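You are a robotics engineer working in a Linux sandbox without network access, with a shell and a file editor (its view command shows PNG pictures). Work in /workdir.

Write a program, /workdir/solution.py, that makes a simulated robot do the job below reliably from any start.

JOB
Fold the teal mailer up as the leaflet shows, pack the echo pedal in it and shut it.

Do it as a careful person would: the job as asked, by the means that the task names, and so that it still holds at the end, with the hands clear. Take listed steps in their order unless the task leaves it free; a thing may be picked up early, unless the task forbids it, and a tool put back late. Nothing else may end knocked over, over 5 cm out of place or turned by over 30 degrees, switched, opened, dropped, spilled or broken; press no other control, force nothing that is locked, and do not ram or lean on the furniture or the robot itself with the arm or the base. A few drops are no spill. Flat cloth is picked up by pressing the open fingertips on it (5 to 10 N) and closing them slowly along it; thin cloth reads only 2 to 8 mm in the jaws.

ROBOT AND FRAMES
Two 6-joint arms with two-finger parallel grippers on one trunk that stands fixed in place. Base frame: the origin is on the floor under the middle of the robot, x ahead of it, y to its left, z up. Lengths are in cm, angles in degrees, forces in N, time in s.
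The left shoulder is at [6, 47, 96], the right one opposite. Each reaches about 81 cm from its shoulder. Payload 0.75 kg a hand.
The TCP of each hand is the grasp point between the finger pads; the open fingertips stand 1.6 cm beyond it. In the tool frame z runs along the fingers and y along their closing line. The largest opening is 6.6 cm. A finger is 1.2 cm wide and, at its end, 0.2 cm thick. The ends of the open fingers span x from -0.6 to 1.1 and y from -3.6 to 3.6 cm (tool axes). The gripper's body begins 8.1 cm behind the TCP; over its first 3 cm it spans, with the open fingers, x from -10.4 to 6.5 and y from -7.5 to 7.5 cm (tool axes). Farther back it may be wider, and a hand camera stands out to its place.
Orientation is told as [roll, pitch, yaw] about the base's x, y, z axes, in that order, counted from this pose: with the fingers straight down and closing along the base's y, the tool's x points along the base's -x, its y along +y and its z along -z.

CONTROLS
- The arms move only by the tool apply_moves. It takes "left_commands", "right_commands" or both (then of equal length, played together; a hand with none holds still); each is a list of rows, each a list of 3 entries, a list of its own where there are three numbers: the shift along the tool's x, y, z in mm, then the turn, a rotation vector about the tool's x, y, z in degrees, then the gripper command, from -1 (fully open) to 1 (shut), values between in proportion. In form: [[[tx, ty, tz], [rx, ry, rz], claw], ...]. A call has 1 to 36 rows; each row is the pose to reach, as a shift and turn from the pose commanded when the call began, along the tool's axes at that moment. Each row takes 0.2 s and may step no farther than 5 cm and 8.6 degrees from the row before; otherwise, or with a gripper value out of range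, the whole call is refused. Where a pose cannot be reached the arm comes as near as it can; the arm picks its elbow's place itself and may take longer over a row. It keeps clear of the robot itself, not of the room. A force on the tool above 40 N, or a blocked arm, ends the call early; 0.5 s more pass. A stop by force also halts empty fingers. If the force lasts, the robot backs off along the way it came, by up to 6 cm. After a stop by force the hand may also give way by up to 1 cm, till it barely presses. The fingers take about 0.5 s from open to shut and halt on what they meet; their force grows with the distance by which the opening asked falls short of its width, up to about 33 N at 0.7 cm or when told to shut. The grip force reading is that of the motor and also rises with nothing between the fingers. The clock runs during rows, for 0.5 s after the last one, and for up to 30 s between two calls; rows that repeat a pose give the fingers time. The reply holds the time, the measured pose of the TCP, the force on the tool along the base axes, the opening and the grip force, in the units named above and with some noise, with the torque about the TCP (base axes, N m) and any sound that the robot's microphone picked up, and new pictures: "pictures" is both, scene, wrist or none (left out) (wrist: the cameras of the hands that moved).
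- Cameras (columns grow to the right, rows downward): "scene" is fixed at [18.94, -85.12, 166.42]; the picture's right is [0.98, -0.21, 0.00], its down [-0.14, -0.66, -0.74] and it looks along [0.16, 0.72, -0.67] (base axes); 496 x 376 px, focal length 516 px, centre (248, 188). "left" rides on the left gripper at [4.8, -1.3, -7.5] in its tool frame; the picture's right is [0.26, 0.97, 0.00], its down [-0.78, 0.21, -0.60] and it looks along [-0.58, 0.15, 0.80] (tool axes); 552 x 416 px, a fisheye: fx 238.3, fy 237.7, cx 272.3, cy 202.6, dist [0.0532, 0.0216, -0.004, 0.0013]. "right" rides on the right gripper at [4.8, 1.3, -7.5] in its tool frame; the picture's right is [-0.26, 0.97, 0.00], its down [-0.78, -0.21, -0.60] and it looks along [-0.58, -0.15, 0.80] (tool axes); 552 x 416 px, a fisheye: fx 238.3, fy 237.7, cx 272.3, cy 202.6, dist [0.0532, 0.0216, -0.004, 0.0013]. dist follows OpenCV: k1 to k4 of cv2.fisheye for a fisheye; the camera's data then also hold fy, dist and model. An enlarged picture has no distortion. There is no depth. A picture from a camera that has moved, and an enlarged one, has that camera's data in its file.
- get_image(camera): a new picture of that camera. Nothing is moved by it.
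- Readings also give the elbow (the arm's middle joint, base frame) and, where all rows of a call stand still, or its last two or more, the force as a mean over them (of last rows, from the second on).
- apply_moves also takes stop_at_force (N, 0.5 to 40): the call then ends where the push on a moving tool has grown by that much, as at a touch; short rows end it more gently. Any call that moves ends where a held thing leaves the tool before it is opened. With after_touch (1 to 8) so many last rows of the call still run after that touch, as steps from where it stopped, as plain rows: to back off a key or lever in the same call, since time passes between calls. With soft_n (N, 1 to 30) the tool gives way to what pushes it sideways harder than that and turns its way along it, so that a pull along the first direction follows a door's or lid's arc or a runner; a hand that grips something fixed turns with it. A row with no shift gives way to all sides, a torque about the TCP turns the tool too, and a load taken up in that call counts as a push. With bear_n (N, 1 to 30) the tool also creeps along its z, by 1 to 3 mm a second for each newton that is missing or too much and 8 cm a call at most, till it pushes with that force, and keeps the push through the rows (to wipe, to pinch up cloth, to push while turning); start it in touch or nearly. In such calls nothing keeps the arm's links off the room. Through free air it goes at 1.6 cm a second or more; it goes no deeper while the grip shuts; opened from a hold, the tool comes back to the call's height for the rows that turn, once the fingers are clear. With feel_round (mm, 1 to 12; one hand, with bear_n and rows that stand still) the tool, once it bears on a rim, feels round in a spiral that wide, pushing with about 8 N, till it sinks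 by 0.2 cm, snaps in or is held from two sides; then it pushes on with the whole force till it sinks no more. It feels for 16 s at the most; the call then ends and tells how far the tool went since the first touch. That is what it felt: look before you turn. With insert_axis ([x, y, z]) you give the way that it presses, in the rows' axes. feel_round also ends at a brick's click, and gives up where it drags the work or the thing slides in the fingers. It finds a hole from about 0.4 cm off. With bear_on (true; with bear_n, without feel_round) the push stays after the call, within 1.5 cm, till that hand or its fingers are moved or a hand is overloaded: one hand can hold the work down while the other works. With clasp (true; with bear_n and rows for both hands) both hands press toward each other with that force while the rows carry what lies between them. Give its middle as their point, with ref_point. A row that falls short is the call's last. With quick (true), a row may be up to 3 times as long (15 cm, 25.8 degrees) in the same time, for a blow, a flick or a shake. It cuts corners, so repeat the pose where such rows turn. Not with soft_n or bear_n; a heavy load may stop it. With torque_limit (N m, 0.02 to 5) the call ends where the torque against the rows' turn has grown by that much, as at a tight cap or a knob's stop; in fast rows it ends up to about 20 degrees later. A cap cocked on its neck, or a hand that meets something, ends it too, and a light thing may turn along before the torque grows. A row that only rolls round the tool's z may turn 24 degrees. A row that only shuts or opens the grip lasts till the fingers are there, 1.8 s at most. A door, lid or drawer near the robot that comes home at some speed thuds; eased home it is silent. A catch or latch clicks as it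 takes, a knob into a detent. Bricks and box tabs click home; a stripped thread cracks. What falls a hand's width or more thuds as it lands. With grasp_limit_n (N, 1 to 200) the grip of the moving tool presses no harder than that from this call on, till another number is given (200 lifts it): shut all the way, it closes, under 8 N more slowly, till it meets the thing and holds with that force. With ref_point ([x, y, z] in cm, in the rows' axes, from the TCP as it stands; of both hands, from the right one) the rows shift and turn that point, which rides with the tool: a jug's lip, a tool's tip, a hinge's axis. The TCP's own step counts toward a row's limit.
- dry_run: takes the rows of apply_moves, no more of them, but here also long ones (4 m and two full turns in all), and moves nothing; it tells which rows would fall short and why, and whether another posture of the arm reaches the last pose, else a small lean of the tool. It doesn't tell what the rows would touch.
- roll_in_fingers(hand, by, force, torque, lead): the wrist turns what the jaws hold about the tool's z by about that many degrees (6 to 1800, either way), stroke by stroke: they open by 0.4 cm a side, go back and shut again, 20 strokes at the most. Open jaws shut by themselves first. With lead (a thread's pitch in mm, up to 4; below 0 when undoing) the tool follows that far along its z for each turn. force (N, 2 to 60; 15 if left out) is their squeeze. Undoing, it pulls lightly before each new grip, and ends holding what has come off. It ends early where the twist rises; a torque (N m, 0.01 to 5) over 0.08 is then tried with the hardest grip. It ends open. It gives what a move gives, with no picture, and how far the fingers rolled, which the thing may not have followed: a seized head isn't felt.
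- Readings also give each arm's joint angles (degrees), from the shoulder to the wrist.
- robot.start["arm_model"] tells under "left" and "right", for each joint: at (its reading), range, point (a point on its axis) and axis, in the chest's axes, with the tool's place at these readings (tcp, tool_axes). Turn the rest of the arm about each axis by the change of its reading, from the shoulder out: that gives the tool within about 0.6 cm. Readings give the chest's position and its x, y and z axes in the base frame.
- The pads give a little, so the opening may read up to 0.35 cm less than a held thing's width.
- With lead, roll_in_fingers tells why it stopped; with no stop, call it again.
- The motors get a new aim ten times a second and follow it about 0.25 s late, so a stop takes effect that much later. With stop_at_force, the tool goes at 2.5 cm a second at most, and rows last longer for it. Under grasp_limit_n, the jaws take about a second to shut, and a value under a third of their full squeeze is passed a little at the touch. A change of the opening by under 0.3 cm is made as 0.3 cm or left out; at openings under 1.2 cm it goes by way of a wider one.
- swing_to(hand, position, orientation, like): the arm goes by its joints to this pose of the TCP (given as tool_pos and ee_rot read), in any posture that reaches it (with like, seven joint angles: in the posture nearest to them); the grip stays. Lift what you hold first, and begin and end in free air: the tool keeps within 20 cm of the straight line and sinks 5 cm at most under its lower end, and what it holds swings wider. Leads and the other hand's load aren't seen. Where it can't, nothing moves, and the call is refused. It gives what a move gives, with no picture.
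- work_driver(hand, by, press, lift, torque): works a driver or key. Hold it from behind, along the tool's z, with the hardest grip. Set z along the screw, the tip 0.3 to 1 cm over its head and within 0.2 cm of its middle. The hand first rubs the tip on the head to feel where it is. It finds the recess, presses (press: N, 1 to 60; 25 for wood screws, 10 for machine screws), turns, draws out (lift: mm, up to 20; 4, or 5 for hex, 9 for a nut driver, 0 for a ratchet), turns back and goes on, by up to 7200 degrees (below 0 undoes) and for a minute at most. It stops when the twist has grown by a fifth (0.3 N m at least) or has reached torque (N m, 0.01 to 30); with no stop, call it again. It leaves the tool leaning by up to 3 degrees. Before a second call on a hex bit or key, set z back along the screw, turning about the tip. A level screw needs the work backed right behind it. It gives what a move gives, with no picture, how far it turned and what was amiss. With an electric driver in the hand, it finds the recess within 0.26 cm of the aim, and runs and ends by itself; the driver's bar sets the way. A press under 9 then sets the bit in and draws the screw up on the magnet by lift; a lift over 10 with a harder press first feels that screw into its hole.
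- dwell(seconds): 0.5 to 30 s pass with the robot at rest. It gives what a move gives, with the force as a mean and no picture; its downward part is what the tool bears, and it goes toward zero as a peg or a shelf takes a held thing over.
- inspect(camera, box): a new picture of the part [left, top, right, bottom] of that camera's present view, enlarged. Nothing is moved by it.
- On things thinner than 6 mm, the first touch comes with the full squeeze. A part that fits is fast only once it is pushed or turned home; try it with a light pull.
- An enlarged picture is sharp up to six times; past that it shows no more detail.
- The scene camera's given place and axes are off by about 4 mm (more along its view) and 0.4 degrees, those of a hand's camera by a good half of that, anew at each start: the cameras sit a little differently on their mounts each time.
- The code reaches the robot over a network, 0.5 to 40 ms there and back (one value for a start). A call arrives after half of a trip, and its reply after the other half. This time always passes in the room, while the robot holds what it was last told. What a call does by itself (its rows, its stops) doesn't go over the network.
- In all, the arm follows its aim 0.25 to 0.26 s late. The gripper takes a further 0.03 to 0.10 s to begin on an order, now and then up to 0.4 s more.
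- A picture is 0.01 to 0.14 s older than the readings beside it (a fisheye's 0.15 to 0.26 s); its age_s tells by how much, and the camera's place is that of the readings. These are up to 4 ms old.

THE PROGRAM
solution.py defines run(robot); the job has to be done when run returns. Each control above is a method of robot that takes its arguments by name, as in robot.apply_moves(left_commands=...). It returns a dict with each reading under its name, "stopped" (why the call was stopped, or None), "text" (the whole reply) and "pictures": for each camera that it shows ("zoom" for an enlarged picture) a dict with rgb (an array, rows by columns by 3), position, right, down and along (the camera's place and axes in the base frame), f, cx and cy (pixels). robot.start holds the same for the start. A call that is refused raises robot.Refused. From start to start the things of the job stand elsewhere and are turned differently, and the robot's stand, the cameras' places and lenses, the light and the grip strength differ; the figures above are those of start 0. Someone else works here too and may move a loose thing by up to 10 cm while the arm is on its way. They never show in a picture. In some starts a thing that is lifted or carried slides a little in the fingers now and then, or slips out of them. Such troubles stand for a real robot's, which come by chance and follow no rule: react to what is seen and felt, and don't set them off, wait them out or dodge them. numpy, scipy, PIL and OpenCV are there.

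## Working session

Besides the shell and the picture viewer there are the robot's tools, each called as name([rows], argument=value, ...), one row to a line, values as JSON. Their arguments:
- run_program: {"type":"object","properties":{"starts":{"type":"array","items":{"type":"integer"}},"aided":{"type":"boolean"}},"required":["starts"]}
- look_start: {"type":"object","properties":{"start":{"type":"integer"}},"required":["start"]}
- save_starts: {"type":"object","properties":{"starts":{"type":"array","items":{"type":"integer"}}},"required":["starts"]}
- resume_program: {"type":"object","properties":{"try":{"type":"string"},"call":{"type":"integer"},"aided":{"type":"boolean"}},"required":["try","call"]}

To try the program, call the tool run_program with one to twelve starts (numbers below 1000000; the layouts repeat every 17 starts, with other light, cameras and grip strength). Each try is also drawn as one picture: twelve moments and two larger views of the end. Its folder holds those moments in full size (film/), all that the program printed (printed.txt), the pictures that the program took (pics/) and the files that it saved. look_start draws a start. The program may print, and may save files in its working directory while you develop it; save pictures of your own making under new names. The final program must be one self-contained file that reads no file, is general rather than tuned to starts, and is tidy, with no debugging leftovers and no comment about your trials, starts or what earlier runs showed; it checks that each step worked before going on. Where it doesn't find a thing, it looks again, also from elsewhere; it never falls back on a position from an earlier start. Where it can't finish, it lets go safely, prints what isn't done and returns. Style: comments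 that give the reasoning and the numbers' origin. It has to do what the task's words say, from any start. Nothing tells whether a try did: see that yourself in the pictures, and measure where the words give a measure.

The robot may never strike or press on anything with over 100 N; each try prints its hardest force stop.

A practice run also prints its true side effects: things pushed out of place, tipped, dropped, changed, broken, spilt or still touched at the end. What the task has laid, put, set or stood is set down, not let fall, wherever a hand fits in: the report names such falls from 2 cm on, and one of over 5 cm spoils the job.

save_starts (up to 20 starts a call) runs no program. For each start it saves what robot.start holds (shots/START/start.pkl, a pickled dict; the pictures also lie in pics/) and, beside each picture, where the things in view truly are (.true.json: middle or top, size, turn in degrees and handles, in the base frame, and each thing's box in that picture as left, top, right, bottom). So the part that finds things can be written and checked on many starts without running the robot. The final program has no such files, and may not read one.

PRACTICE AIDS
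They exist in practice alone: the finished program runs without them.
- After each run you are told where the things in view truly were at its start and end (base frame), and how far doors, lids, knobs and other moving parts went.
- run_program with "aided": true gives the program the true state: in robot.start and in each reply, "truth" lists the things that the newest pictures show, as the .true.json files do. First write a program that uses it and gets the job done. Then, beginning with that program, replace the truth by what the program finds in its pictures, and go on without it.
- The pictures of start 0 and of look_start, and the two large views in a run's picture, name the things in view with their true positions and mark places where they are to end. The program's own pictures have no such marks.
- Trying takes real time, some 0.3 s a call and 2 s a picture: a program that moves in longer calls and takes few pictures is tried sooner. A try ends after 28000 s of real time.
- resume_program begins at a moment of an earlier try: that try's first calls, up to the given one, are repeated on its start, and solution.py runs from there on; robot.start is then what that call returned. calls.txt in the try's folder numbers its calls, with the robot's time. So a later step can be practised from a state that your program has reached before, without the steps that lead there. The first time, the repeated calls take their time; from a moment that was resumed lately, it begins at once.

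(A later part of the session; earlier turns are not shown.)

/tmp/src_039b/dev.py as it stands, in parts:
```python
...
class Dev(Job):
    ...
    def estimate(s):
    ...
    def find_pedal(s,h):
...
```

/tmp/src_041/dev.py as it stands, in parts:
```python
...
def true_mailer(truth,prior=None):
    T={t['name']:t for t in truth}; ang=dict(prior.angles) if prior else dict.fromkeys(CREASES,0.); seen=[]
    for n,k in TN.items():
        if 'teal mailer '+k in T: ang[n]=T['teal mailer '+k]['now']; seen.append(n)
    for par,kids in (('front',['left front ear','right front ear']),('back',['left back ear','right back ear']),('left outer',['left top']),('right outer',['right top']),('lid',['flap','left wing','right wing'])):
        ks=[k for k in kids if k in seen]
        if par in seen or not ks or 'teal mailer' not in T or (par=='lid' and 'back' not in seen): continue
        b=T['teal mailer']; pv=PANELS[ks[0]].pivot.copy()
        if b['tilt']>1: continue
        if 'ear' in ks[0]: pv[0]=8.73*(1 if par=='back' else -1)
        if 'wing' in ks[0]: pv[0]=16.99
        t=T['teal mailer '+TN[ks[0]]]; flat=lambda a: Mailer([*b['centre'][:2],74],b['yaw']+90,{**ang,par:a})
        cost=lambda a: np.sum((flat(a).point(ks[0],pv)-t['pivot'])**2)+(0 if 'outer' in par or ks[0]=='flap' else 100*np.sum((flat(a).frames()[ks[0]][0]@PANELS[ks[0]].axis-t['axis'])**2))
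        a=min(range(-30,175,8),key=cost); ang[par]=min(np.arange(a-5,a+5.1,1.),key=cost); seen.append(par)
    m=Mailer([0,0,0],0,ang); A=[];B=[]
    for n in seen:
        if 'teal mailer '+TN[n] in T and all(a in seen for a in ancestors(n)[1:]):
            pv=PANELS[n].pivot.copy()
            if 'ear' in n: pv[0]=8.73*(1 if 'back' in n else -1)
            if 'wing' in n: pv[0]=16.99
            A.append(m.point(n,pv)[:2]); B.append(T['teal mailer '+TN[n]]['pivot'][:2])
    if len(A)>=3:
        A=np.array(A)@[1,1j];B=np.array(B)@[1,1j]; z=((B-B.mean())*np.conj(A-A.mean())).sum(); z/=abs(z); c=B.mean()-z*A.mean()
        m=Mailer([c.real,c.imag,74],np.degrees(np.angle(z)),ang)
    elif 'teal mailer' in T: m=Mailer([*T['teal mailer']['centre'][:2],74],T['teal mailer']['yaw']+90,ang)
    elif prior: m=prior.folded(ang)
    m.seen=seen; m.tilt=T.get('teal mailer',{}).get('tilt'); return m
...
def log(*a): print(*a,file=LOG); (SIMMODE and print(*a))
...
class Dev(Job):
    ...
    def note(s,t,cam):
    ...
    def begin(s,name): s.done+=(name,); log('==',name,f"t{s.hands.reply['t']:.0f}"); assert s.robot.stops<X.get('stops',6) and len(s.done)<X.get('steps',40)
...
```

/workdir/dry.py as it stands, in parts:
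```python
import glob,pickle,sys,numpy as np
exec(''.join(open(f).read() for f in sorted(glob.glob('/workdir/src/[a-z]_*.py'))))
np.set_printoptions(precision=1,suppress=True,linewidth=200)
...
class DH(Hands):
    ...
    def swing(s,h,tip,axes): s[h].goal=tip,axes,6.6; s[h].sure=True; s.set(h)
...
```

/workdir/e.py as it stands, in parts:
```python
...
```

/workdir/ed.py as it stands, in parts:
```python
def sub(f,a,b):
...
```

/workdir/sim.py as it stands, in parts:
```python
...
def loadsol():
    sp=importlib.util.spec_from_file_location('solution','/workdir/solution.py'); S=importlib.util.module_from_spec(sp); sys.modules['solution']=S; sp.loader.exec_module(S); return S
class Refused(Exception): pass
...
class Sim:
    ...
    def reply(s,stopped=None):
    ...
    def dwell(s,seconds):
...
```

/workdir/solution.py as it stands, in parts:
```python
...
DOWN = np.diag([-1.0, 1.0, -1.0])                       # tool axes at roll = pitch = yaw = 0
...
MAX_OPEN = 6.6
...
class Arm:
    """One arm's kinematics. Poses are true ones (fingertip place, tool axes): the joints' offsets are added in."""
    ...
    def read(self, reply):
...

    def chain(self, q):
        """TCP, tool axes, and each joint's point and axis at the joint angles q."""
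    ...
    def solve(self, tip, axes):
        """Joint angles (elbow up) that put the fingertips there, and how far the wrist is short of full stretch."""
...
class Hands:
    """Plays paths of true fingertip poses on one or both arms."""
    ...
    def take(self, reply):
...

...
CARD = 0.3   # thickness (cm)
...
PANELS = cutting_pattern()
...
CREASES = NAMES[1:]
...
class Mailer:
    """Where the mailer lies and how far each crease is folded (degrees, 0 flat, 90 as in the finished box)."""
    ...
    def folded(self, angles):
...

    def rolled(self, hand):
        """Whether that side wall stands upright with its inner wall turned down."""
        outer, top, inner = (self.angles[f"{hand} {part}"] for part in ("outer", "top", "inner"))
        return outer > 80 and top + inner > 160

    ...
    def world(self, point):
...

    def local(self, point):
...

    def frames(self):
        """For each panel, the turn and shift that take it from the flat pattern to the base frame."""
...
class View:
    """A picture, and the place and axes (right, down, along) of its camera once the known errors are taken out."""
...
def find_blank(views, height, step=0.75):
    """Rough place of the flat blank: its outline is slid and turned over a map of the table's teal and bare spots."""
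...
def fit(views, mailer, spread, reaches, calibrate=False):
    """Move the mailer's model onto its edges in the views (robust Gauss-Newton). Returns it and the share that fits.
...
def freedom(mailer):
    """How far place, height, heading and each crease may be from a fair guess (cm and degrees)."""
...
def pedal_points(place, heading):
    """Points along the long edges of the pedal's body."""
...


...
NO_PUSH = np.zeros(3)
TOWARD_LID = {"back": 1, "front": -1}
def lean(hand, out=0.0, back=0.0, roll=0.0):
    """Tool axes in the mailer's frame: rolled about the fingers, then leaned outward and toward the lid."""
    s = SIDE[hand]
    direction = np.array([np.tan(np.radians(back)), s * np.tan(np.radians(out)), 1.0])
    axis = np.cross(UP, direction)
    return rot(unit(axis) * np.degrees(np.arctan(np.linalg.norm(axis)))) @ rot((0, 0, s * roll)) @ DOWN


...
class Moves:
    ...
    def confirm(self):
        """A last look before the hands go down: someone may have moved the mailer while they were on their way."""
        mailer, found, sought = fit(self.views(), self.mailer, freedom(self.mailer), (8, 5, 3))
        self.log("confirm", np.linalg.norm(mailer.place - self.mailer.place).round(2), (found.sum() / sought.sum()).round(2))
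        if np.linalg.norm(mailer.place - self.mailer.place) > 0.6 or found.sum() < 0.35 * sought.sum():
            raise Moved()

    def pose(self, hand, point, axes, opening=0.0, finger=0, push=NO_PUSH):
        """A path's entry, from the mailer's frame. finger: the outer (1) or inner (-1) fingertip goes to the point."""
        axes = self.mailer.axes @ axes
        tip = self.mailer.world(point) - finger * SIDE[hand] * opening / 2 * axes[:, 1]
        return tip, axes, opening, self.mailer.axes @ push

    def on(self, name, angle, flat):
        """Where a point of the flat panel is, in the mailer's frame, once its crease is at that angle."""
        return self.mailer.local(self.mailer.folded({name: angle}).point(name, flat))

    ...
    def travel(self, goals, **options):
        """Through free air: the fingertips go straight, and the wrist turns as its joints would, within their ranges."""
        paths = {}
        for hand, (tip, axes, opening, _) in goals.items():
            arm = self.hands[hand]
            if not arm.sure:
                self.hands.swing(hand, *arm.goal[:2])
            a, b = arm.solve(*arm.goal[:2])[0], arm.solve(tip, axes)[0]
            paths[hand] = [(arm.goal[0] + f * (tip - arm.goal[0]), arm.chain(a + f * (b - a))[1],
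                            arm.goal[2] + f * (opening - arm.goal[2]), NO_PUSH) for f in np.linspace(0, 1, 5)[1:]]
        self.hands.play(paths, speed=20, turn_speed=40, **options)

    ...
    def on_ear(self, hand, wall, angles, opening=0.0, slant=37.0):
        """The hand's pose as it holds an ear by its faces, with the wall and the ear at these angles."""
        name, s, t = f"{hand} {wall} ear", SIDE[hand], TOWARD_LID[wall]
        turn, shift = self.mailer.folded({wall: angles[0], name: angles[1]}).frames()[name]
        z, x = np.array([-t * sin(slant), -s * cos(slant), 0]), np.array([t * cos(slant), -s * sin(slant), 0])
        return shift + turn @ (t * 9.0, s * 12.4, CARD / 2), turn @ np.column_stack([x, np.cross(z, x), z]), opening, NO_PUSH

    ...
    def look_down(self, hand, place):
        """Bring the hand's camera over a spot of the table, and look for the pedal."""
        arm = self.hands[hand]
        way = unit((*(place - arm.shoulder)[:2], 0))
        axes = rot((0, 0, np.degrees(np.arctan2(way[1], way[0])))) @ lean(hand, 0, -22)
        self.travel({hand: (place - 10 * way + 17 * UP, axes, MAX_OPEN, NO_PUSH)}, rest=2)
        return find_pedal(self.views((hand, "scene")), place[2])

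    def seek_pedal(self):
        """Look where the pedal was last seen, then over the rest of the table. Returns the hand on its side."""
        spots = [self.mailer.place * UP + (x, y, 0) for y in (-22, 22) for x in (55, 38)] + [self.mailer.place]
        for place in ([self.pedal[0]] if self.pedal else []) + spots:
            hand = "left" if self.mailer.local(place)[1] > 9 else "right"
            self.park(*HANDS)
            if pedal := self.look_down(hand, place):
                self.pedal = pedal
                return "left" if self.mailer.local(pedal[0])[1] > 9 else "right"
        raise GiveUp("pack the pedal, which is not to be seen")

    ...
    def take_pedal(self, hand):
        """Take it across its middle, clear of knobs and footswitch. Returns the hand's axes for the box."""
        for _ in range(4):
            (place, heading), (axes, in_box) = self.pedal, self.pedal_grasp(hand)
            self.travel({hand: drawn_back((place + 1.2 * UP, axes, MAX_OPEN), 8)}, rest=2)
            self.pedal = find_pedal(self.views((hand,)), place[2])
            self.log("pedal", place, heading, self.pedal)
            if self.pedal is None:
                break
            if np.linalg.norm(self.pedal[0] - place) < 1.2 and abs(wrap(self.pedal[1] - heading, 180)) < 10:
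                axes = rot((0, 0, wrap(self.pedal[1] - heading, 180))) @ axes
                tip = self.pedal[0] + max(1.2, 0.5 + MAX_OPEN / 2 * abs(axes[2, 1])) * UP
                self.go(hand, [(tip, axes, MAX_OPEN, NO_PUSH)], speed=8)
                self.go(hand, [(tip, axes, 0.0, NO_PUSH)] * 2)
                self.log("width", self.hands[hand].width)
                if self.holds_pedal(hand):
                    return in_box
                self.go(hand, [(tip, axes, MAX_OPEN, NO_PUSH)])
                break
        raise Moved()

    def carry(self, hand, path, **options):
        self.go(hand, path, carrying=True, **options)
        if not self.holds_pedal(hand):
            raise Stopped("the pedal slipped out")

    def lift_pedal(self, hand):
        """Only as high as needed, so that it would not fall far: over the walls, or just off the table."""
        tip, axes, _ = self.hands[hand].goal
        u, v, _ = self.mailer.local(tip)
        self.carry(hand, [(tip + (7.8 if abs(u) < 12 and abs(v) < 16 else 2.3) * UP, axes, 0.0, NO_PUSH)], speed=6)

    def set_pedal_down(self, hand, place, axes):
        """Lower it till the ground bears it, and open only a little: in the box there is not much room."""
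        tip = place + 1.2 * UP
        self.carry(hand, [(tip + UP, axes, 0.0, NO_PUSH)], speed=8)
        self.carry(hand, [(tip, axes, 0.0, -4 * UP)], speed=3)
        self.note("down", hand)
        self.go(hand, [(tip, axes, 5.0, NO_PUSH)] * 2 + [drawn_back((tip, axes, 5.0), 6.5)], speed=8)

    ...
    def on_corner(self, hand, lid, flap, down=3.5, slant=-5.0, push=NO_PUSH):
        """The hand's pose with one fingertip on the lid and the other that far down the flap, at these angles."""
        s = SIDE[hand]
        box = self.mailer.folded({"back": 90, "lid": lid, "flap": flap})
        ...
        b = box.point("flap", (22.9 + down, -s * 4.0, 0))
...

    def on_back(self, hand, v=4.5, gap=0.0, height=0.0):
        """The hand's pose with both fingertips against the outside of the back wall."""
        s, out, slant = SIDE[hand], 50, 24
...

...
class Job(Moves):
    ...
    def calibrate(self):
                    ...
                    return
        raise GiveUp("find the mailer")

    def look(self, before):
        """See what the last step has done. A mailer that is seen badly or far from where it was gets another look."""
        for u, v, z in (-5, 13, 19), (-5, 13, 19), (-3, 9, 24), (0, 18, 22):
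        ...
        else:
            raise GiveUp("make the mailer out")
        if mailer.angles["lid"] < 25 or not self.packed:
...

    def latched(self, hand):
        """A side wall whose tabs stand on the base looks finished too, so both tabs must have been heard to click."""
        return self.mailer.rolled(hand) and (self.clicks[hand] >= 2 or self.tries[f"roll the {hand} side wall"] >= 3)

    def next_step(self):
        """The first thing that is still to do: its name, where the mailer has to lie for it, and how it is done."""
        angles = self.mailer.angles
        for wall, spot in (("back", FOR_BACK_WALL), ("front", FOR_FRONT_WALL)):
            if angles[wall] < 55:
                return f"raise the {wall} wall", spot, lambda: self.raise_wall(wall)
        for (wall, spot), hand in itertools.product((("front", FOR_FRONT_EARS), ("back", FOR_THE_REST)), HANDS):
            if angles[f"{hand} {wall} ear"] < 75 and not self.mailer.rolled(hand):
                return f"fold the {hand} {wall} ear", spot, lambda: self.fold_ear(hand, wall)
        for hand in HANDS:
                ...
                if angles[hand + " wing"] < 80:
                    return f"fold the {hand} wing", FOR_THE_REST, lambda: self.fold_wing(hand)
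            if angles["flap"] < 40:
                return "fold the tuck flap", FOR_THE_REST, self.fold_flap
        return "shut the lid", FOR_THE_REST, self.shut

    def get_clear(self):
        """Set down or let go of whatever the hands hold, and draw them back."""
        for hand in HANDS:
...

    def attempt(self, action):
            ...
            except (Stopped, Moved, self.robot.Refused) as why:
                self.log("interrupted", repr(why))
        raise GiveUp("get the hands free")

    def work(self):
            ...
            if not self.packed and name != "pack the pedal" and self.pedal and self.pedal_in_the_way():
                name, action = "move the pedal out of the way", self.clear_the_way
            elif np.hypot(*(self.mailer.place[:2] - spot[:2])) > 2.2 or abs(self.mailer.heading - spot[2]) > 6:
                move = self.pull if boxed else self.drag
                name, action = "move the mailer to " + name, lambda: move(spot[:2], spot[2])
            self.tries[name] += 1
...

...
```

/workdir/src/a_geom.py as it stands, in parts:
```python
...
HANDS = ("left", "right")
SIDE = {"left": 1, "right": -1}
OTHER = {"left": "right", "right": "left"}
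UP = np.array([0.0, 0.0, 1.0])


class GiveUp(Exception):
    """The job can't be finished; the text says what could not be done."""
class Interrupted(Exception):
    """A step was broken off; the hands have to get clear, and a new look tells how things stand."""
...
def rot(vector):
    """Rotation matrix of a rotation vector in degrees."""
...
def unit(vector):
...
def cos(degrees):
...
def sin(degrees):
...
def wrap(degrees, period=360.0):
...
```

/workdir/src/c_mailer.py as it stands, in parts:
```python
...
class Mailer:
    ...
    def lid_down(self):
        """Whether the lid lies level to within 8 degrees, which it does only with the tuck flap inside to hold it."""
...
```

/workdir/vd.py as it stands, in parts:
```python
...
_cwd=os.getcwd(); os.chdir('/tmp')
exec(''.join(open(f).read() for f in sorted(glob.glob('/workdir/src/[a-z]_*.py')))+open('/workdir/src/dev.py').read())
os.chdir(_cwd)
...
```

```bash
        self.jitter = np.zeros(6)   # the error that is left for this picture alone: shift and turn in the base frame
        self.rgb = cv2.GaussianBlur(picture["rgb"].astype(np.float32), (0, 0), 0.7)
        bright, teal = self.rgb.mean(-1), tint(self.rgb)
        # This measure of yellow is about 0.65 on the pedal and 0.2 at most on the wood.
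        self.yellow = (self.rgb[..., :2].min(-1) - self.rgb[..., 2]) / (bright + 15) > 0.36
        # The table is brighter than 80 even in a shadow; the black arms are far darker.
        self.bare = (teal < 0.08) & (bright > 65) & ~self.yellow
        # A cut edge is tan: between two teal faces it shows as a thin line that is less teal than both.
        around = cv2.morphologyEx(teal, cv2.MORPH_CLOSE, cv2.getStructuringElement(cv2.MORPH_ELLIPSE, (9, 9)))
        self.line = (around > 0.22) & (teal < 0.6 * around)
        self.card = (teal > 0.22) & ~self.line
        self.update()

    def update(self):
        p, axes = self.told
        if self.arm:
            turn, shift = self.arm.correction(self.joints)
            p = turn @ (p + self.tool @ self.arm.mount[:3]) + shift
            axes = turn @ rot(self.tool @ self.arm.mount[3:]) @ axes
        else:
            p, axes = p + self.scene_error[:3], rot(self.scene_error[3:]) @ axes
        self.place, self.axes = p + self.jitter[:3], rot(self.jitter[3:]) @ axes

    def fisheye_factor(self, angle):
        return 1 + sum(k * angle ** (2 * i + 2) for i, k in enumerate(self.lens["dist"]))

    def project(self, points):
        x, y, z = np.moveaxis((np.asarray(points, float) - self.place) @ self.axes, -1, 0)
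        lens = self.lens
        if lens["model"] == "fisheye":
            r = np.hypot(x, y) + 1e-9
            t = np.arctan2(r, z)
            scale = np.where(t < 1.2, t * self.fisheye_factor(t), 1e4) / r   # the lens's circle ends at 1.2 rad
            return np.stack([lens["cx"] + lens["f"] * scale * x, lens["cy"] + lens["fy"] * scale * y], -1)
        z = np.maximum(z, 1e-3)
        return np.stack([lens["cx"] + lens["f"] * x / z, lens["cy"] + lens["f"] * y / z], -1)

    def rays(self, pixels):
        lens = self.lens
        flat = (pixels - (lens["cx"], lens["cy"])) / (lens["f"], lens["fy"] or lens["f"])
        r = np.linalg.norm(flat, axis=1, keepdims=True) + 1e-9
        t = np.arctan(r)
        if lens["model"] == "fisheye":
            for _ in range(12):
                t = r / self.fisheye_factor(t)
        return np.hstack([np.sin(t) * flat / r, np.cos(t)]) @ self.axes.T


def find_blank(views, height, step=0.75):
    """Rough place of the flat blank, or None: its outline is slid and turned over a map of the teal and the bare spots
    of the table within the arms' reach."""
    xs, ys = np.arange(0, 90, step), np.arange(-60, 60, step)
    grid = np.stack([*np.meshgrid(xs, ys), np.full((len(ys), len(xs)), height)], -1)
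    votes = 0
    for view in views:
        rgb = np.nan_to_num(sample(view.rgb, view.project(grid)))
        teal = tint(rgb)
        votes = votes + np.where(teal > 0.25, 1.0, np.where((teal < -0.05) & (rgb.mean(-1) > 70), -1.0, 0.0))
    votes = np.clip(votes, -1, 1).astype(np.float32)
    half, best = int(30 / step), (0, None)
    for heading in range(-180, 180, 3):
        shape = np.zeros((2 * half + 1, 2 * half + 1), np.float32)
        for panel in PANELS.values():
            corners = half + panel.outline @ rot((0, 0, heading))[:2, :2].T / step
            cv2.fillPoly(shape, [np.round(16 * corners).astype(np.int32)], 1.0, shift=4)
        rim = cv2.dilate(shape, np.ones((7, 7), np.uint8)) - shape
        score = cv2.filter2D(votes, -1, shape - rim, borderType=cv2.BORDER_CONSTANT) / (shape.sum() + rim.sum())
        if score.max() > best[0]:
            best = score.max(), Mailer(grid[np.unravel_index(score.argmax(), score.shape)], heading)
    # The score is 1 for teal all over and bare table all round; a third of it is asked, since the arms hide a part.
    return best[1] if best[0] > 0.35 else None


class Outline:
    """The mailer's cut edges and folds as one view should see them, and how they move there when the model changes."""

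    def __init__(self, view, mailer):
        frames = mailer.frames()
        turns, shifts = (np.array([frames[name][k] for name in NAMES]) for k in (0, 1))
        turn, normal, parent = turns[EDGE_PANEL], turns[EDGE_PANEL, :, 2], turns[PARENT[EDGE_PANEL], :, 2]
        middle = shifts[EDGE_PANEL] + np.einsum("nij,nj->ni", turn, EDGE_PLACE)
        along, out = (np.einsum("nij,nj->ni", turn, d) for d in (EDGE_ALONG, EDGE_OUT))
        to_camera = unit(view.place - middle)
        facing, parent_facing = (normal * to_camera).sum(1), (parent * to_camera).sum(1)
        # What shows of a cut edge is the rim of the face that is turned to the camera; of a fold, its hollow or back.
        hollow = np.where((facing > 0) & (parent_facing > 0), 1.0, -1.0)[:, None]
        points = middle + CARD / 2 * np.where(EDGE_CREASE[:, None], hollow * unit(normal + parent),
                                              np.sign(facing)[:, None] * normal)
        self.pixels = view.project(points)

        def motion(direction, length):
            return (view.project(points + length * direction) - self.pixels) / length
        across = unit(motion(along, 0.05))[:, ::-1] * (1, -1)
        outward = np.where(EDGE_CREASE[:, None], -(normal + parent), out)
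        self.normals = across * np.sign((motion(outward, 0.05) * across).sum(1))[:, None]
        # Pixels that each point moves along its normal for a centimetre along x, y and z.
        gain = np.stack([(motion(d, 0.01) * self.normals).sum(1) for d in np.eye(3)], 1)
        height, width = view.card.shape
        self.seen = (self.pixels > 3).all(1) & (self.pixels < (width - 4, height - 4)).all(1)
        self.seen &= ~hidden(turns, shifts, view.place, points + 0.35 * to_camera)
        # A crease that is hardly bent doesn't show, nor does the rim of a panel that is seen edge-on.
        self.seen &= np.where(EDGE_CREASE, (normal * parent).sum(1) < cos(30), abs(facing) > 0.05)
        # An edge stands against the background only if nothing of the mailer lies just beyond it.
        beyond = points + 0.6 * unit(gain)
        self.free = ~hidden(turns, shifts, view.place, view.place + 3 * (beyond - view.place))
        pivots = np.array([frames[name][1] + frames[name][0] @ PANELS[name].pivot for name in CREASES])
        axes = np.array([frames[name][0] @ PANELS[name].axis for name in CREASES])
        swing = np.radians(np.cross(axes, points[:, None] - pivots)) * MOVED_BY[EDGE_PANEL][..., None]
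        spin = np.radians(np.cross(UP, points - mailer.place))
        self.by_mailer = np.column_stack([gain, (gain * spin).sum(1), (gain[:, None] * swing).sum(2)])
        self.by_camera = -np.column_stack([gain, np.radians(np.cross(points - view.place, gain))])


def hidden(turns, shifts, eye, points):
    """Which of the points lie behind a panel, seen from the eye."""
    a, b = (eye - shifts)[:, None] @ turns, (points - shifts[:, None]) @ turns
    f = (np.where(a[..., 2] > CARD / 2, CARD, 0.0) - a[..., 2]) / (b[..., 2] - a[..., 2] + 1e-12)
    u, v, _ = np.moveaxis(a + f[..., None] * (b - a), -1, 0)
    return ((f > 0) & (f < 1) & (panel_at(u, v) == np.arange(len(NAMES))[:, None])).any(0)


def match_edges(view, outline, reach):
    """Search across the outline, reach pixels either way. Returns the points that found an edge, how many pixels
    outward it lies, and how many points should have found one."""
    index = np.flatnonzero(outline.seen)
    steps = np.arange(-reach - 4, reach + 4.1, 0.5)
    rgb = sample(view.rgb, outline.pixels[index, None] + steps[:, None] * outline.normals[index, None])
    card, lit = tint(rgb) > 0.18, rgb.mean(-1) > 60
    # Table, leaflet and cut edges are all redder than the card; a fold between two faces is a step in shade.
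    # The change is taken over 2 pixels, the width of a blurred edge.
    change = rgb[:, 10:-6] - rgb[:, 6:-10]
    shade = (EDGE_CREASE & ~outline.free)[index, None]
    strength = np.nan_to_num(np.where(shade, abs(change[..., 1:].sum(-1)), change[..., 0] - 0.5 * change[..., 1]))
    # There has to be card 3 pixels inside, and 4 pixels outside what the model says.
    outside = np.where(shade, card[:, 16:], ~outline.free[index, None] | (~card[:, 16:] & lit[:, 16:]))
    score = np.where(card[:, 2:-14] & outside, strength, 0) * np.exp(-0.5 * (steps[8:-8] / reach) ** 2)
    best, around = score.argmax(1), np.arange(-4, 5)
    near = np.take_along_axis(strength, np.clip(best[:, None] + around, 0, strength.shape[1] - 1), 1)
    weight = np.maximum(near - 0.5 * near[:, 4:5], 0)
    offset = steps[8:-8][best] + 0.5 * (weight * around).sum(1) / (weight.sum(1) + 1e-9)
    found = score.max(1, initial=0) > 10   # grey levels, well above the grain
    # Where an arm's dark body covers the spot or lies behind it, no edge is to be expected.
    clear = (card | lit)[:, len(steps) // 2 + np.array([-8, 8])].all(1)
    return index[found], offset[found], (found | clear).sum()


# How far the calibration's parts may be off (shifts, then turns), from the robot's description.
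OFFSET_SPREAD = np.array([1.0, 1.0, 1.0, 2.5, 2.0, 2.5])
MOUNT_SPREAD = np.array([0.25] * 3 + [0.25] * 3)
SCENE_SPREAD = np.array([0.6] * 3 + [0.4] * 3)
# What constant joint offsets leave unexplained of a hand camera's pose.
JITTER_SPREAD = np.array([0.05] * 3 + [0.1] * 3)


def fit(views, mailer, spread, reaches, calibrate=False):
    """Move the mailer's model onto its edges in the views: one robust Gauss-Newton step for each of the reaches.

    spread tells how far x, y, table height, heading and each crease may be from the given mailer. With calibrate, the
    joints' offsets and the cameras' errors are fitted too. Returns the mailer and, for each view, how many edge points
    fit within 1.5 pixels and how many were sought.
    """
    # Each block of unknowns: its values (changed in place), what is expected of them, and how far they may be off.
    state = np.array([*mailer.place, mailer.heading, *mailer.angles.values()])
    blocks = [(state, state.copy(), np.maximum(spread, 1e-4))]
    if calibrate:
        for view in views:
            parts = ([(view.arm.offset, OFFSET_SPREAD), (view.arm.mount, MOUNT_SPREAD)] if view.arm
                     else [(view.scene_error, SCENE_SPREAD)])
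            blocks += [(value, np.zeros(6), sigma) for value, sigma in parts if not any(value is b[0] for b in blocks)]
    blocks += [(view.jitter, np.zeros(6), JITTER_SPREAD * (1 if view.arm else 0.3)) for view in views]
    bounds = np.cumsum([0] + [len(block[0]) for block in blocks])
    column = {id(block[0]): slice(a, b) for block, a, b in zip(blocks, bounds, bounds[1:])}
    stiffness = np.concatenate([block[2] for block in blocks]) ** -2.0
    for reach in reaches:
        rows, offsets, sought = [], [], []
        for view in views:
            outline = Outline(view, mailer)
            index, offset, count = match_edges(view, outline, reach)
            row, by_camera = np.zeros((len(index), bounds[-1])), outline.by_camera[index]
            row[:, column[id(state)]], row[:, column[id(view.jitter)]] = outline.by_mailer[index], by_camera
            if calibrate and (arm := view.arm):
                row[:, column[id(arm.offset)]] = by_camera @ arm.jacobian(view.joints + arm.offset, view.place)
                row[:, column[id(arm.mount)]] = by_camera @ np.kron(np.eye(2), view.tool)
            elif calibrate:
                row[:, column[id(view.scene_error)]] = by_camera
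            rows.append(row)
            offsets.append(offset)
            sought.append(count)
        owner = np.repeat(range(len(views)), [len(offset) for offset in offsets])
        rows, offsets = np.vstack(rows), np.concatenate(offsets)
        pull = stiffness * np.concatenate([mean - value for value, mean, _ in blocks])
        noise, step = max(0.7, reach / 5), np.zeros(bounds[-1])
        # Cauchy weights, wide at first, let go of the points that found a wrong edge.
        for width in (3, 3, 1, 1, 1, 1):
            weight = noise ** -2 / (1 + ((offsets - rows @ step) / (noise * width)) ** 2)
            information = rows.T @ (rows * weight[:, None]) + np.diag(stiffness)
            step = np.linalg.solve(information, rows.T @ (weight * offsets) + pull)
        for value, _, _ in blocks:
            value += step[column[id(value)]]
        for view in views:
            view.update()
        mailer = Mailer(state[:3], state[3], zip(CREASES, state[4:]))
    return mailer, np.bincount(owner, abs(offsets - rows @ step) < 1.5, len(views)), np.array(sought)
EOF
cat > src/d_sef.py <<'EOF'


FACE, CUT_EDGE, BACKGROUND = range(3)
# MISMATCH[drawn, seen]: what a pixel costs. A cut edge that is drawn but not seen is cheap, since a thin line blurs
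# away; one that is seen in the middle of a drawn face is dear, since it tells of a panel that the guess lacks.
MISMATCH = np.array([[0, 1.5, 1], [0.4, 0, 0.1], [1, 0.3, 0]])


class Comparison:
    """How badly a guess at the mailer explains the pictures' pixels. The edge fit is exact but finds only what is near;
    this tells a rough guess from a wrong one.

    Teal has to lie within the outline and the bright table outside, and each face has to show one shade.
    Dark pixels (arms, floor) and those round the yellow pedal tell nothing.
    """

    def __init__(self, views, gap=6):
        parts = []
        for number, view in enumerate(views):
            # To save time only every sixth pixel in and round the teal is used, and every third along its border.
            card = view.card.astype(np.float32)
            picked = np.zeros(card.shape, bool)
            picked[::gap, ::gap] = cv2.blur(card, (61, 61))[::gap, ::gap] > 0.02
            border = abs(cv2.blur(card, (5, 5)) - 0.5) < 0.45
            picked[::gap // 2, ::gap // 2] |= border[::gap // 2, ::gap // 2]
            pedal = cv2.morphologyEx(view.yellow.astype(np.uint8), cv2.MORPH_CLOSE, np.ones((21, 21)))
            picked &= (view.card | view.bare | view.line) & (cv2.dilate(pedal, np.ones((7, 7))) == 0)
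            rows, columns = np.nonzero(picked)
            kind = np.where(view.card, FACE, np.where(view.line, CUT_EDGE, BACKGROUND))[rows, columns]
            parts.append((np.full(len(rows), number), view.rays(np.column_stack([columns, rows])), kind,
                          np.log(view.rgb[rows, columns, 1:] + 8)))
        self.view, rays, self.kind, self.shade = (np.concatenate(part) for part in zip(*parts))
        self.rays, self.eyes = rays.T.astype(np.float32), np.array([view.place for view in views])
        self.known = {}   # most panels stay where they are from one guess to the next

    def meet(self, k, turn, shift):
        """How far along each ray it meets panel k (or infinity), and whether at a cut edge."""
        key = k, turn.tobytes(), shift.tobytes()
        if key not in self.known:
            if len(self.known) > 300:
                self.known.clear()
            eye = ((self.eyes - shift) @ turn).T.astype(np.float32)[:, self.view]
            ray = turn.T.astype(np.float32) @ self.rays
            faces = (np.float32([[0], [CARD]]) - eye[2]) / (ray[2] + 1e-9)
            near, far = faces.min(0), faces.max(0)
            # A ray that grazes the panel may miss it at both faces and still pass through it near its middle.
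            outline = PANELS[NAMES[k]].outline.astype(np.float32)
            size, middle = np.ptp(outline, axis=0)[:, None], (outline.min(0) + outline.max(0))[:, None] / 2
            closest = ((middle - eye[:2]) * ray[:2] / size ** 2).sum(0) / (((ray[:2] / size) ** 2).sum(0) + 1e-9)
            depths = np.array([near, np.clip(closest, near, far), far])
            depths[(panel_at(*eye[:2, None] + depths * ray[:2, None]) != k) | (depths < 0)] = np.inf
            self.known[key] = depths.min(0), depths[0] == np.inf
        return self.known[key]

    def __call__(self, mailer):
        frames = mailer.frames()
        depths, at_edge = map(np.array, zip(*(self.meet(k, *frames[name]) for k, name in enumerate(NAMES))))
        first, each = depths.argmin(0), np.arange(len(self.kind))
        drawn = np.where(depths[first, each] == np.inf, BACKGROUND, np.where(at_edge[first, each], CUT_EDGE, FACE))
        both = (drawn == FACE) & (self.kind == FACE)
        face, shade = first[both] + len(NAMES) * self.view[both], self.shade[both]
        total = np.column_stack([np.bincount(face, channel) for channel in shade.T])
        mean = total / (np.bincount(face)[:, None] + 1e-9)
        # A wrong shade is capped at a fifth of a wrong colour's cost, since shadows fall on the card too.
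        uneven = 0.3 * np.minimum(abs(shade - mean[face]).sum(1), 0.7).sum()
        return (MISMATCH[drawn, self.kind].sum() + uneven) / max((self.kind == FACE).sum(), 1)


def slide(compare, mailer, steps):
    """Walk the mailer's place and heading downhill, by ever smaller steps (4 degrees move its corners by 1 cm)."""
    best = compare(mailer)
    for step in steps:
        moved = True
        while moved:
            moved = False
            for way in np.vstack([np.eye(3), -np.eye(3)]) * step:
                guess = Mailer(mailer.place + (*way[:2], 0), mailer.heading + 4 * way[2], mailer.angles)
                cost = compare(guess)
                if cost < best:
                    mailer, best, moved = guess, cost, True
    return mailer


def bend(compare, mailer, expected, options):
    """The mailer with the best of these sets of crease angles. What the pictures hardly tell (by under 0.3 % of the
    teal pixels) stays as expected, and a change that is within the edge fit's reach is left to that fit."""
    def cost(guess):
        return compare(guess) + 0.003 * sum(min(abs(guess.angles[n] - expected.angles[n]) / 20, 1) for n in CREASES)
    best = min([mailer] + [mailer.folded(angles) for angles in options], key=cost)
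    return best if max(abs(best.angles[n] - mailer.angles[n]) for n in CREASES) > 11 else mailer


def shapes(mailer, name):
    """The angles at which a crease may rest, up to where its panel would meet another. A side wall's three creases are
    tried together, and the ears inside a rolled wall can't move."""
    hand, _, part = name.partition(" ")
    if part == "outer":
        return [{name: a, hand + " top": b / 2, hand + " inner": b / 2}
                for a in range(0, 91, 15) for b in range(0, 181, 30)]
    if part in ("top", "inner") or "ear" in part and mailer.rolled(hand):
        return []
    most = {"lid": 182 - mailer.angles["back"], "front": 92, "back": 92, "flap": 100}.get(name, 120)
    return [{name: a} for a in np.arange(most, -5, -7.5)]


def freedom(mailer):
    """How far place, height, heading and each crease may be from a fair guess. A panel that lies flat on the table
    is known better than one that stands free, and the parts of a rolled wall hold each other fast."""
    def spread(name):
        hand, _, part = name.partition(" ")
        if part and part != "wing" and mailer.rolled(hand):
            return 0.5
        return 2.0 if abs(mailer.angles[name]) < 3 else 6.0
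    return np.array([1.0, 1.0, 0.0, 4.0] + [spread(name) for name in CREASES])


def estimate(views, expected, before):
    """The mailer as the views show it after a step that may or may not have worked, and the share of its edges that
    fit in the hands' cameras."""
    compare = Comparison(views)
    mailer = min((slide(compare, expected.folded(m.angles), (2, 1, 0.5)) for m in (expected, before)), key=compare)
    for _ in range(3):
        mailer, found, sought = fit(views, mailer, freedom(mailer), (10, 6, 4, 3))
        last = mailer
        for name in CREASES:
            mailer = bend(compare, mailer, expected, shapes(mailer, name))
        if mailer is last:
            break
        mailer = slide(compare, mailer, (0.5,))
    near = [view.arm is not None for view in views]
    return mailer, found[near].sum() / max(sought[near].sum(), 1)
EOF
cat > src/d_seg.py <<'EOF'


# ----------------------------------------------------------------------------- seeing the pedal

PEDAL = np.array([3.8, 9.2, 3.0])   # its yellow body, measured on the pictures; the knobs stand 1.3 cm higher


def pedal_points(place, heading):
    """Points along the long edges of the pedal's body."""
    shares = np.array(list(itertools.product((-0.5, 0.5), np.linspace(-0.5, 0.5, 5), (0, 1))))
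    return place + shares * PEDAL @ rot((0, 0, heading)).T


def yellow_pixels(view, height):
    """The yellow pixels, where their rays meet the pedal's middle height, and each one's size there. Left out are those
    beyond the arms' reach and those seen at under 20 degrees to the table, whose place is too uncertain."""
    pixels = np.argwhere(cv2.morphologyEx(view.yellow.astype(np.uint8), cv2.MORPH_OPEN, np.ones((3, 3))))[:, ::-1]
    rays = view.rays(pixels)
    distance = (height + PEDAL[2] / 2 - view.place[2]) / np.minimum(rays[:, 2], -0.01)
    places = view.place + distance[:, None] * rays
    keep = (abs(places[:, :2] - (50, 0)) < (30, 45)).all(1) & (rays[:, 2] < -0.35)
    return pixels[keep], places[keep], distance[keep] / view.lens["f"]


def find_pedal(views, height, known=None):
    """The pedal's place and heading, or None: its body is fitted round the yellow, as far as that reaches all round.

    A partly hidden pedal fits in many ways, so its known place is kept as long as no yellow lies 1 cm beyond that.
    """
    ways = np.array([cos(np.arange(0, 360, 15)), sin(np.arange(0, 360, 15))])
    seen = [yellow_pixels(view, height) for view in views]
    places = np.vstack([places for _, places, _ in seen])
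    if not len(places):
        return None
    middle, reaches = np.median(places, 0), []
    for view, (pixels, places, size) in zip(views, seen):
        near = np.linalg.norm(places - middle, axis=1) < 10   # about the pedal's length
        if (size[near] ** 2).sum() > 8:   # under a quarter of its top tells too little of where the rest is
            reaches.append((view, (pixels[near] @ ways).max(0), size[near].mean()))
    if not reaches:
        return None

    def misfit(state):
        points = pedal_points((*state[:2], height), state[2])
        over = np.concatenate([((view.project(points) @ ways).max(0) - reach) * size for view, reach, size in reaches])
        # The body may well reach beyond the yellow, where something hides it; the yellow can't reach beyond the body.
        return np.where(over > 0, 0.5 * np.tanh(over / 0.5), over)
    if known and misfit((*known[0][:2], known[1])).min() > -1.0:
        return known
    best = min((least_squares(misfit, (*middle[:2], heading), x_scale=(1, 1, 10)) for heading in range(0, 180, 30)),
               key=lambda result: result.cost)
    return np.array([*best.x[:2], height]), best.x[2]
EOF
grep -n "\.force\|\.teal\|\.bright\|\.points\|\.gain" src/dev.py vd.py s1.py sim.py dry.py t5.py | head
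```

```text
src/dev.py:107:    def F(s,h): return (s.hands[h].force@s.mailer.axes).round().astype(int)
sim.py:96:                F=s.forces(True); s.F={h:.8*s.F[h]+.2*F[h] for h in F}; A=s.mailer().angles
dry.py:18:        a=s[h]; tip,axes,op=a.goal; a.tcp,a.axes,a.width=tip-axes@TIP,axes,max(op,.2); a.joints=a.solve(tip,axes)[0]; a.force=np.array([0,0,20.])
```

```bash
cd /workdir && cat > src/e_job.py <<'EOF'


# ----------------------------------------------------------------------------- moves

def lean(hand, out=0.0, back=0.0, roll=0.0):
    """Tool axes in the mailer's frame: rolled about the fingers, then leaned outward and toward the lid."""
    s = SIDE[hand]
    direction = np.array([np.tan(np.radians(back)), s * np.tan(np.radians(out)), 1.0])
    axis = np.cross(UP, direction)
    return rot(unit(axis) * np.degrees(np.arctan(np.linalg.norm(axis)))) @ rot((0, 0, s * roll)) @ DOWN


def drawn_back(pose, distance):
    """The same pose, that much farther back along the fingers."""
    return (pose[0] - distance * pose[1][:, 2], *pose[1:3], NO_PUSH)


class Moves:
    """What all steps have in common. Points are (u, v, height) in the mailer's frame.

    The places on the card come from the cutting pattern. The leans are the ones that keep the gripper's body, 15 cm
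    wide, off the card, the table and the other hand, and leave the arm something to spare (Arm.spare).
    """

    def __init__(self, robot):
        self.robot, self.hands = robot, Hands(robot)
        self.scene_error = np.zeros(6)
        self.mailer = self.pedal = None       # as last seen; the pedal as its place and heading
        self.clicks = collections.Counter()   # heard while each side wall was being rolled

    def views(self, cameras=("left", "right", "scene")):
        return [View(self.robot.get_image(camera=name)["pictures"][name], self.hands.arms.get(name), self.scene_error)
                for name in cameras]

    def confirm(self):
        """A last look before the hands go down: someone may have moved the mailer while they were on their way.

        Two looks at a mailer that lies still agree to 0.3 cm, and over half of its edges fit even from this close.
        """
        mailer, found, sought = fit(self.views(), self.mailer, freedom(self.mailer), (8, 5, 3))
        self.log("confirm", np.linalg.norm(mailer.place - self.mailer.place).round(2), (found.sum() / sought.sum()).round(2))
        if np.linalg.norm(mailer.place - self.mailer.place) > 0.6 or found.sum() < 0.35 * sought.sum():
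            raise Interrupted("the mailer is not where it was")

    def pose(self, hand, point, axes, opening=0.0, finger=0, push=NO_PUSH):
        """A path's entry, from the mailer's frame. finger: the outer (1) or inner (-1) fingertip goes to the point."""
        axes = self.mailer.axes @ axes
        tip = self.mailer.world(point) - finger * SIDE[hand] * opening / 2 * axes[:, 1]
        return tip, axes, opening, self.mailer.axes @ push

    def on(self, name, angle, flat):
        """Where a point of the flat panel is, in the mailer's frame, once its crease is at that angle."""
        return self.mailer.local(self.mailer.folded({name: angle}).point(name, flat))

    def fingertip(self, hand, finger):
        """Where the outer (1) or inner (-1) fingertip has got to."""
        tip, axes = self.hands[hand].pose()
        return self.mailer.local(tip + finger * SIDE[hand] * self.hands[hand].width / 2 * axes[:, 1])

    def go(self, hand, path, **options):
        self.hands.play({hand: path}, **options)

    def wait(self, seconds):
        self.hands.take(self.robot.dwell(seconds=seconds))

    def travel(self, goals, **options):
        """Through free air: the fingertips go straight, and the wrist turns as its joints would, within their ranges."""
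        paths = {}
        for hand, (tip, axes, opening, _) in goals.items():
            arm = self.hands[hand]
            if not arm.sure:
                self.hands.swing(hand, *arm.goal[:2])
            a, b = arm.solve(*arm.goal[:2])[0], arm.solve(tip, axes)[0]
            paths[hand] = [(arm.goal[0] + f * (tip - arm.goal[0]), arm.chain(a + f * (b - a))[1],
                            arm.goal[2] + f * (opening - arm.goal[2]), NO_PUSH) for f in np.linspace(0, 1, 5)[1:]]
        self.hands.play(paths, speed=20, turn_speed=40, **options)

    def park(self, *hands):
        """Beside the mailer and above all that stands of it there: from here a hand can go straight to any step."""
        self.travel({hand: self.pose(hand, (0, SIDE[hand] * 24, 16), lean(hand, 35, 0, -20), MAX_OPEN)
                     for hand in hands})

    def back_off(self, hand, distance):
        self.go(hand, [drawn_back(self.hands[hand].goal, distance)])

    def way_off(self, hand, distance):
        """A path off the card, straight up first: a fingertip that leaves sideways takes the card along."""
        tip, axes, opening = self.hands[hand].goal
        lifted = tip + UP, axes, opening, NO_PUSH
        return [(tip, axes, opening, NO_PUSH), lifted, drawn_back(lifted, distance)]

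    def holds_card(self, hand):
        """The pads give, so the card reads as about 0.2 cm between shut jaws; empty ones read 0."""
        return self.hands[hand].width > 0.08

    def check_grip(self, *hands):
        if not all(map(self.holds_card, hands)):
            raise Interrupted("there is no card between the fingers")

    def hold(self, hand, point, axes):
        """Pin the card to the table with the outer fingertip, by 14 N: about twice the joints' friction."""
        def at(height, push=0.0):
            return self.pose(hand, (*point, height), axes, 1.2, 1, -push * UP)
        self.travel({hand: drawn_back(at(1.3), 6)})
        self.confirm()
        self.go(hand, [at(1.3)])
        self.go(hand, [at(CARD), at(CARD, 14)], speed=4, rest=0)

    def on_front(self, hand, opening=0.0, out=0.0, lift=0.0, press=0.0, v=4.5):
        """The hand's pose as it holds the upright front wall by its faces, halfway up, or out cm short of that."""
        axes = lean(hand, 25, 0, -90)
        point = np.array([-5.9 + 0.1 * lift, SIDE[hand] * v, 2.4 + lift]) - out * axes[:, 2]
        return self.pose(hand, point, axes, opening, push=-press * UP)

    def drag(self, place, heading):
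        """Slide the mailer over the table under the fingertips of both hands: pads grip card better than wood does."""
        first = self.mailer
        last = Mailer([*place, first.place[2]], heading, first.angles)

        def pressing(hand, mailer, height, u, v, back):
            axes = rot((0, 0, mailer.heading / 2)) @ lean(hand, 28, back)
            return mailer.world((u, SIDE[hand] * v, height)), axes, 0.0, NO_PUSH

        def ease(hand, way):
            # The robot's platform overhangs the table up to x = 18, and the hand's body needs 6 cm more.
            poses = [pressing(hand, mailer, height, *way)[:2] for mailer in (first, last) for height in (0, 9)]
            return min(0.8, *(min(self.hands[hand].spare(*pose), (pose[0][0] - 24) / 4) for pose in poses))
        # Where a hand may press (u, v) and how it leans: on a side wall or, while they lie flat, on back ear or lid.
        ways = [(0.0, v, back) for v in (13.5, 19.0) for back in (0, 10, -10, -20)]
        if first.angles["back"] < 15:
            ways = [(8.6, 12.0, 10)] + ways + [(17.0, v, back) for v in (7.5, 11.0) for back in (10, -10)]
        best = {hand: max(ways, key=lambda way: ease(hand, way)) for hand in HANDS}

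        def both(mailer, height):
            return {hand: pressing(hand, mailer, height, *best[hand]) for hand in HANDS}
        self.travel(both(first, 9.0))
        self.confirm()
        self.hands.play({hand: [pose] for hand, pose in both(first, 1.5).items()})
        before = both(first, CARD)
        self.hands.play({hand: [(*pose[:3], -4 * UP)] for hand, pose in before.items()}, speed=4, rest=0)
        paths = {hand: [] for hand in HANDS}
        for f in np.linspace(0, 1, 7)[1:]:
            self.mailer = Mailer(first.place + f * (last.place - first.place),
                                 first.heading + f * (last.heading - first.heading), first.angles)
            now = both(self.mailer, CARD)
            for hand in HANDS:   # the push along the way makes up for the table's friction
                paths[hand].append((*now[hand][:3], 4 * unit(now[hand][0] - before[hand][0]) - 4 * UP))
            before = now
        self.hands.play(paths, speed=5)
        self.hands.play({hand: self.way_off(hand, 6) for hand in HANDS})
        self.park(*HANDS)

    def pull(self, place, heading):
        """Once a side wall stands there is nothing flat to press on: slide the box by its front wall instead."""
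        def both(opening, out=0.0):
            return {hand: self.on_front(hand, opening, out, lift=1.0, v=5.8) for hand in HANDS}

        def play(*poses, **options):
            self.hands.play({hand: [pose[hand] for pose in poses] for hand in HANDS}, **options)
        self.travel(both(4.0, 5.0))
        self.confirm()
        play(both(4.0), both(0.0), both(0.0), speed=8)
        self.check_grip(*HANDS)
        self.mailer = Mailer([*place, self.mailer.place[2]], heading, self.mailer.angles)
        play(both(0.0), speed=5, turn_speed=15)
        play(both(3.0), both(3.0, 5.0))


class TraySteps(Moves):
    """Steps 2 to 5 of the leaflet: walls, ears and side walls.

    As measured on this card, a crease that is held at an angle for a few seconds springs back to 0.63 * (angle - 7).
    So what is to stand upright by itself is bent to about 150 degrees.
    """

    def prise(self, hand, name, edge, axes):
        """Lift a flat panel by its cut edge. No fingertip gets under flat card, but one that pushes on the edge takes
        it up its arc by friction. From 50 degrees it springs back to a gap that a finger fits in."""
        edge, inward = np.array([*edge, 0.0]), np.cross(PANELS[name].axis, UP)

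        def at(point):
            return self.pose(hand, point, axes, MAX_OPEN, 1)
        self.travel({hand: at(edge - 1.2 * inward + 5 * UP)})
        self.go(hand, [at(edge - 1.2 * inward + 1.2 * UP)])
        # The edge is thinner than the arm is exact, so the table's height is felt just outside it.
        self.go(hand, [at(edge - 1.2 * inward - 0.5 * UP)], speed=3)
        low = (self.fingertip(hand, 1)[2] - 0.2) * UP
        self.log("table", hand, low[2] + 0.2)
        # The path lies about 1 cm inside the edge, which at the arm's stiffness makes a push of some 15 N.
        self.go(hand, [at(edge - 1.0 * inward + low), at(edge + 0.8 * inward + low)], speed=3)
        self.go(hand, [at(self.on(name, a, edge + 1.1 * inward) + low) for a in np.linspace(0, 50, 7)[1:]], speed=4)
        self.note("up", hand)
        self.go(hand, [at(self.on(name, 50, edge - 1.5 * inward)), at(edge - 2.0 * inward + 3 * UP)], speed=8)

    def on_ear(self, hand, wall, angles, opening=0.0):
        """The hand's pose as it holds an ear by its faces, with the wall and the ear at these angles. The fingers come
        in slantwise over the ear's free corner, which keeps the hand off the table all the way round."""
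        name, s, t, slant = f"{hand} {wall} ear", SIDE[hand], TOWARD_LID[wall], 37
        turn, shift = self.mailer.folded({wall: angles[0], name: angles[1]}).frames()[name]
        z, x = np.array([-t * sin(slant), -s * cos(slant), 0]), np.array([t * cos(slant), -s * sin(slant), 0])
        tip = shift + turn @ (t * 9.0, s * 12.4, CARD / 2)
        return tip, turn @ np.column_stack([x, np.cross(z, x), z]), opening, NO_PUSH

    def raise_wall(self, wall, hand="left"):
        """A wall's long crease is too stiff to be prised up by friction, an ear's short one is not. So an ear is
        prised up, taken between the fingers, and used as the handle that turns the wall."""
        other, s, t, ear = OTHER[hand], SIDE[hand], TOWARD_LID[wall], f"{hand} {wall} ear"
        self.park(hand)
        self.hold(other, (t * 8.3, -s * 4.5), lean(other, 20, 8))   # in line with the push, or the blank would turn
        axes = self.on_ear(hand, wall, (0, 45))[1]
        upper = axes[:, 1] * np.sign(axes[2, 1])

        def under(v, z, opening=MAX_OPEN):
            """The pose with the lower fingertip there."""
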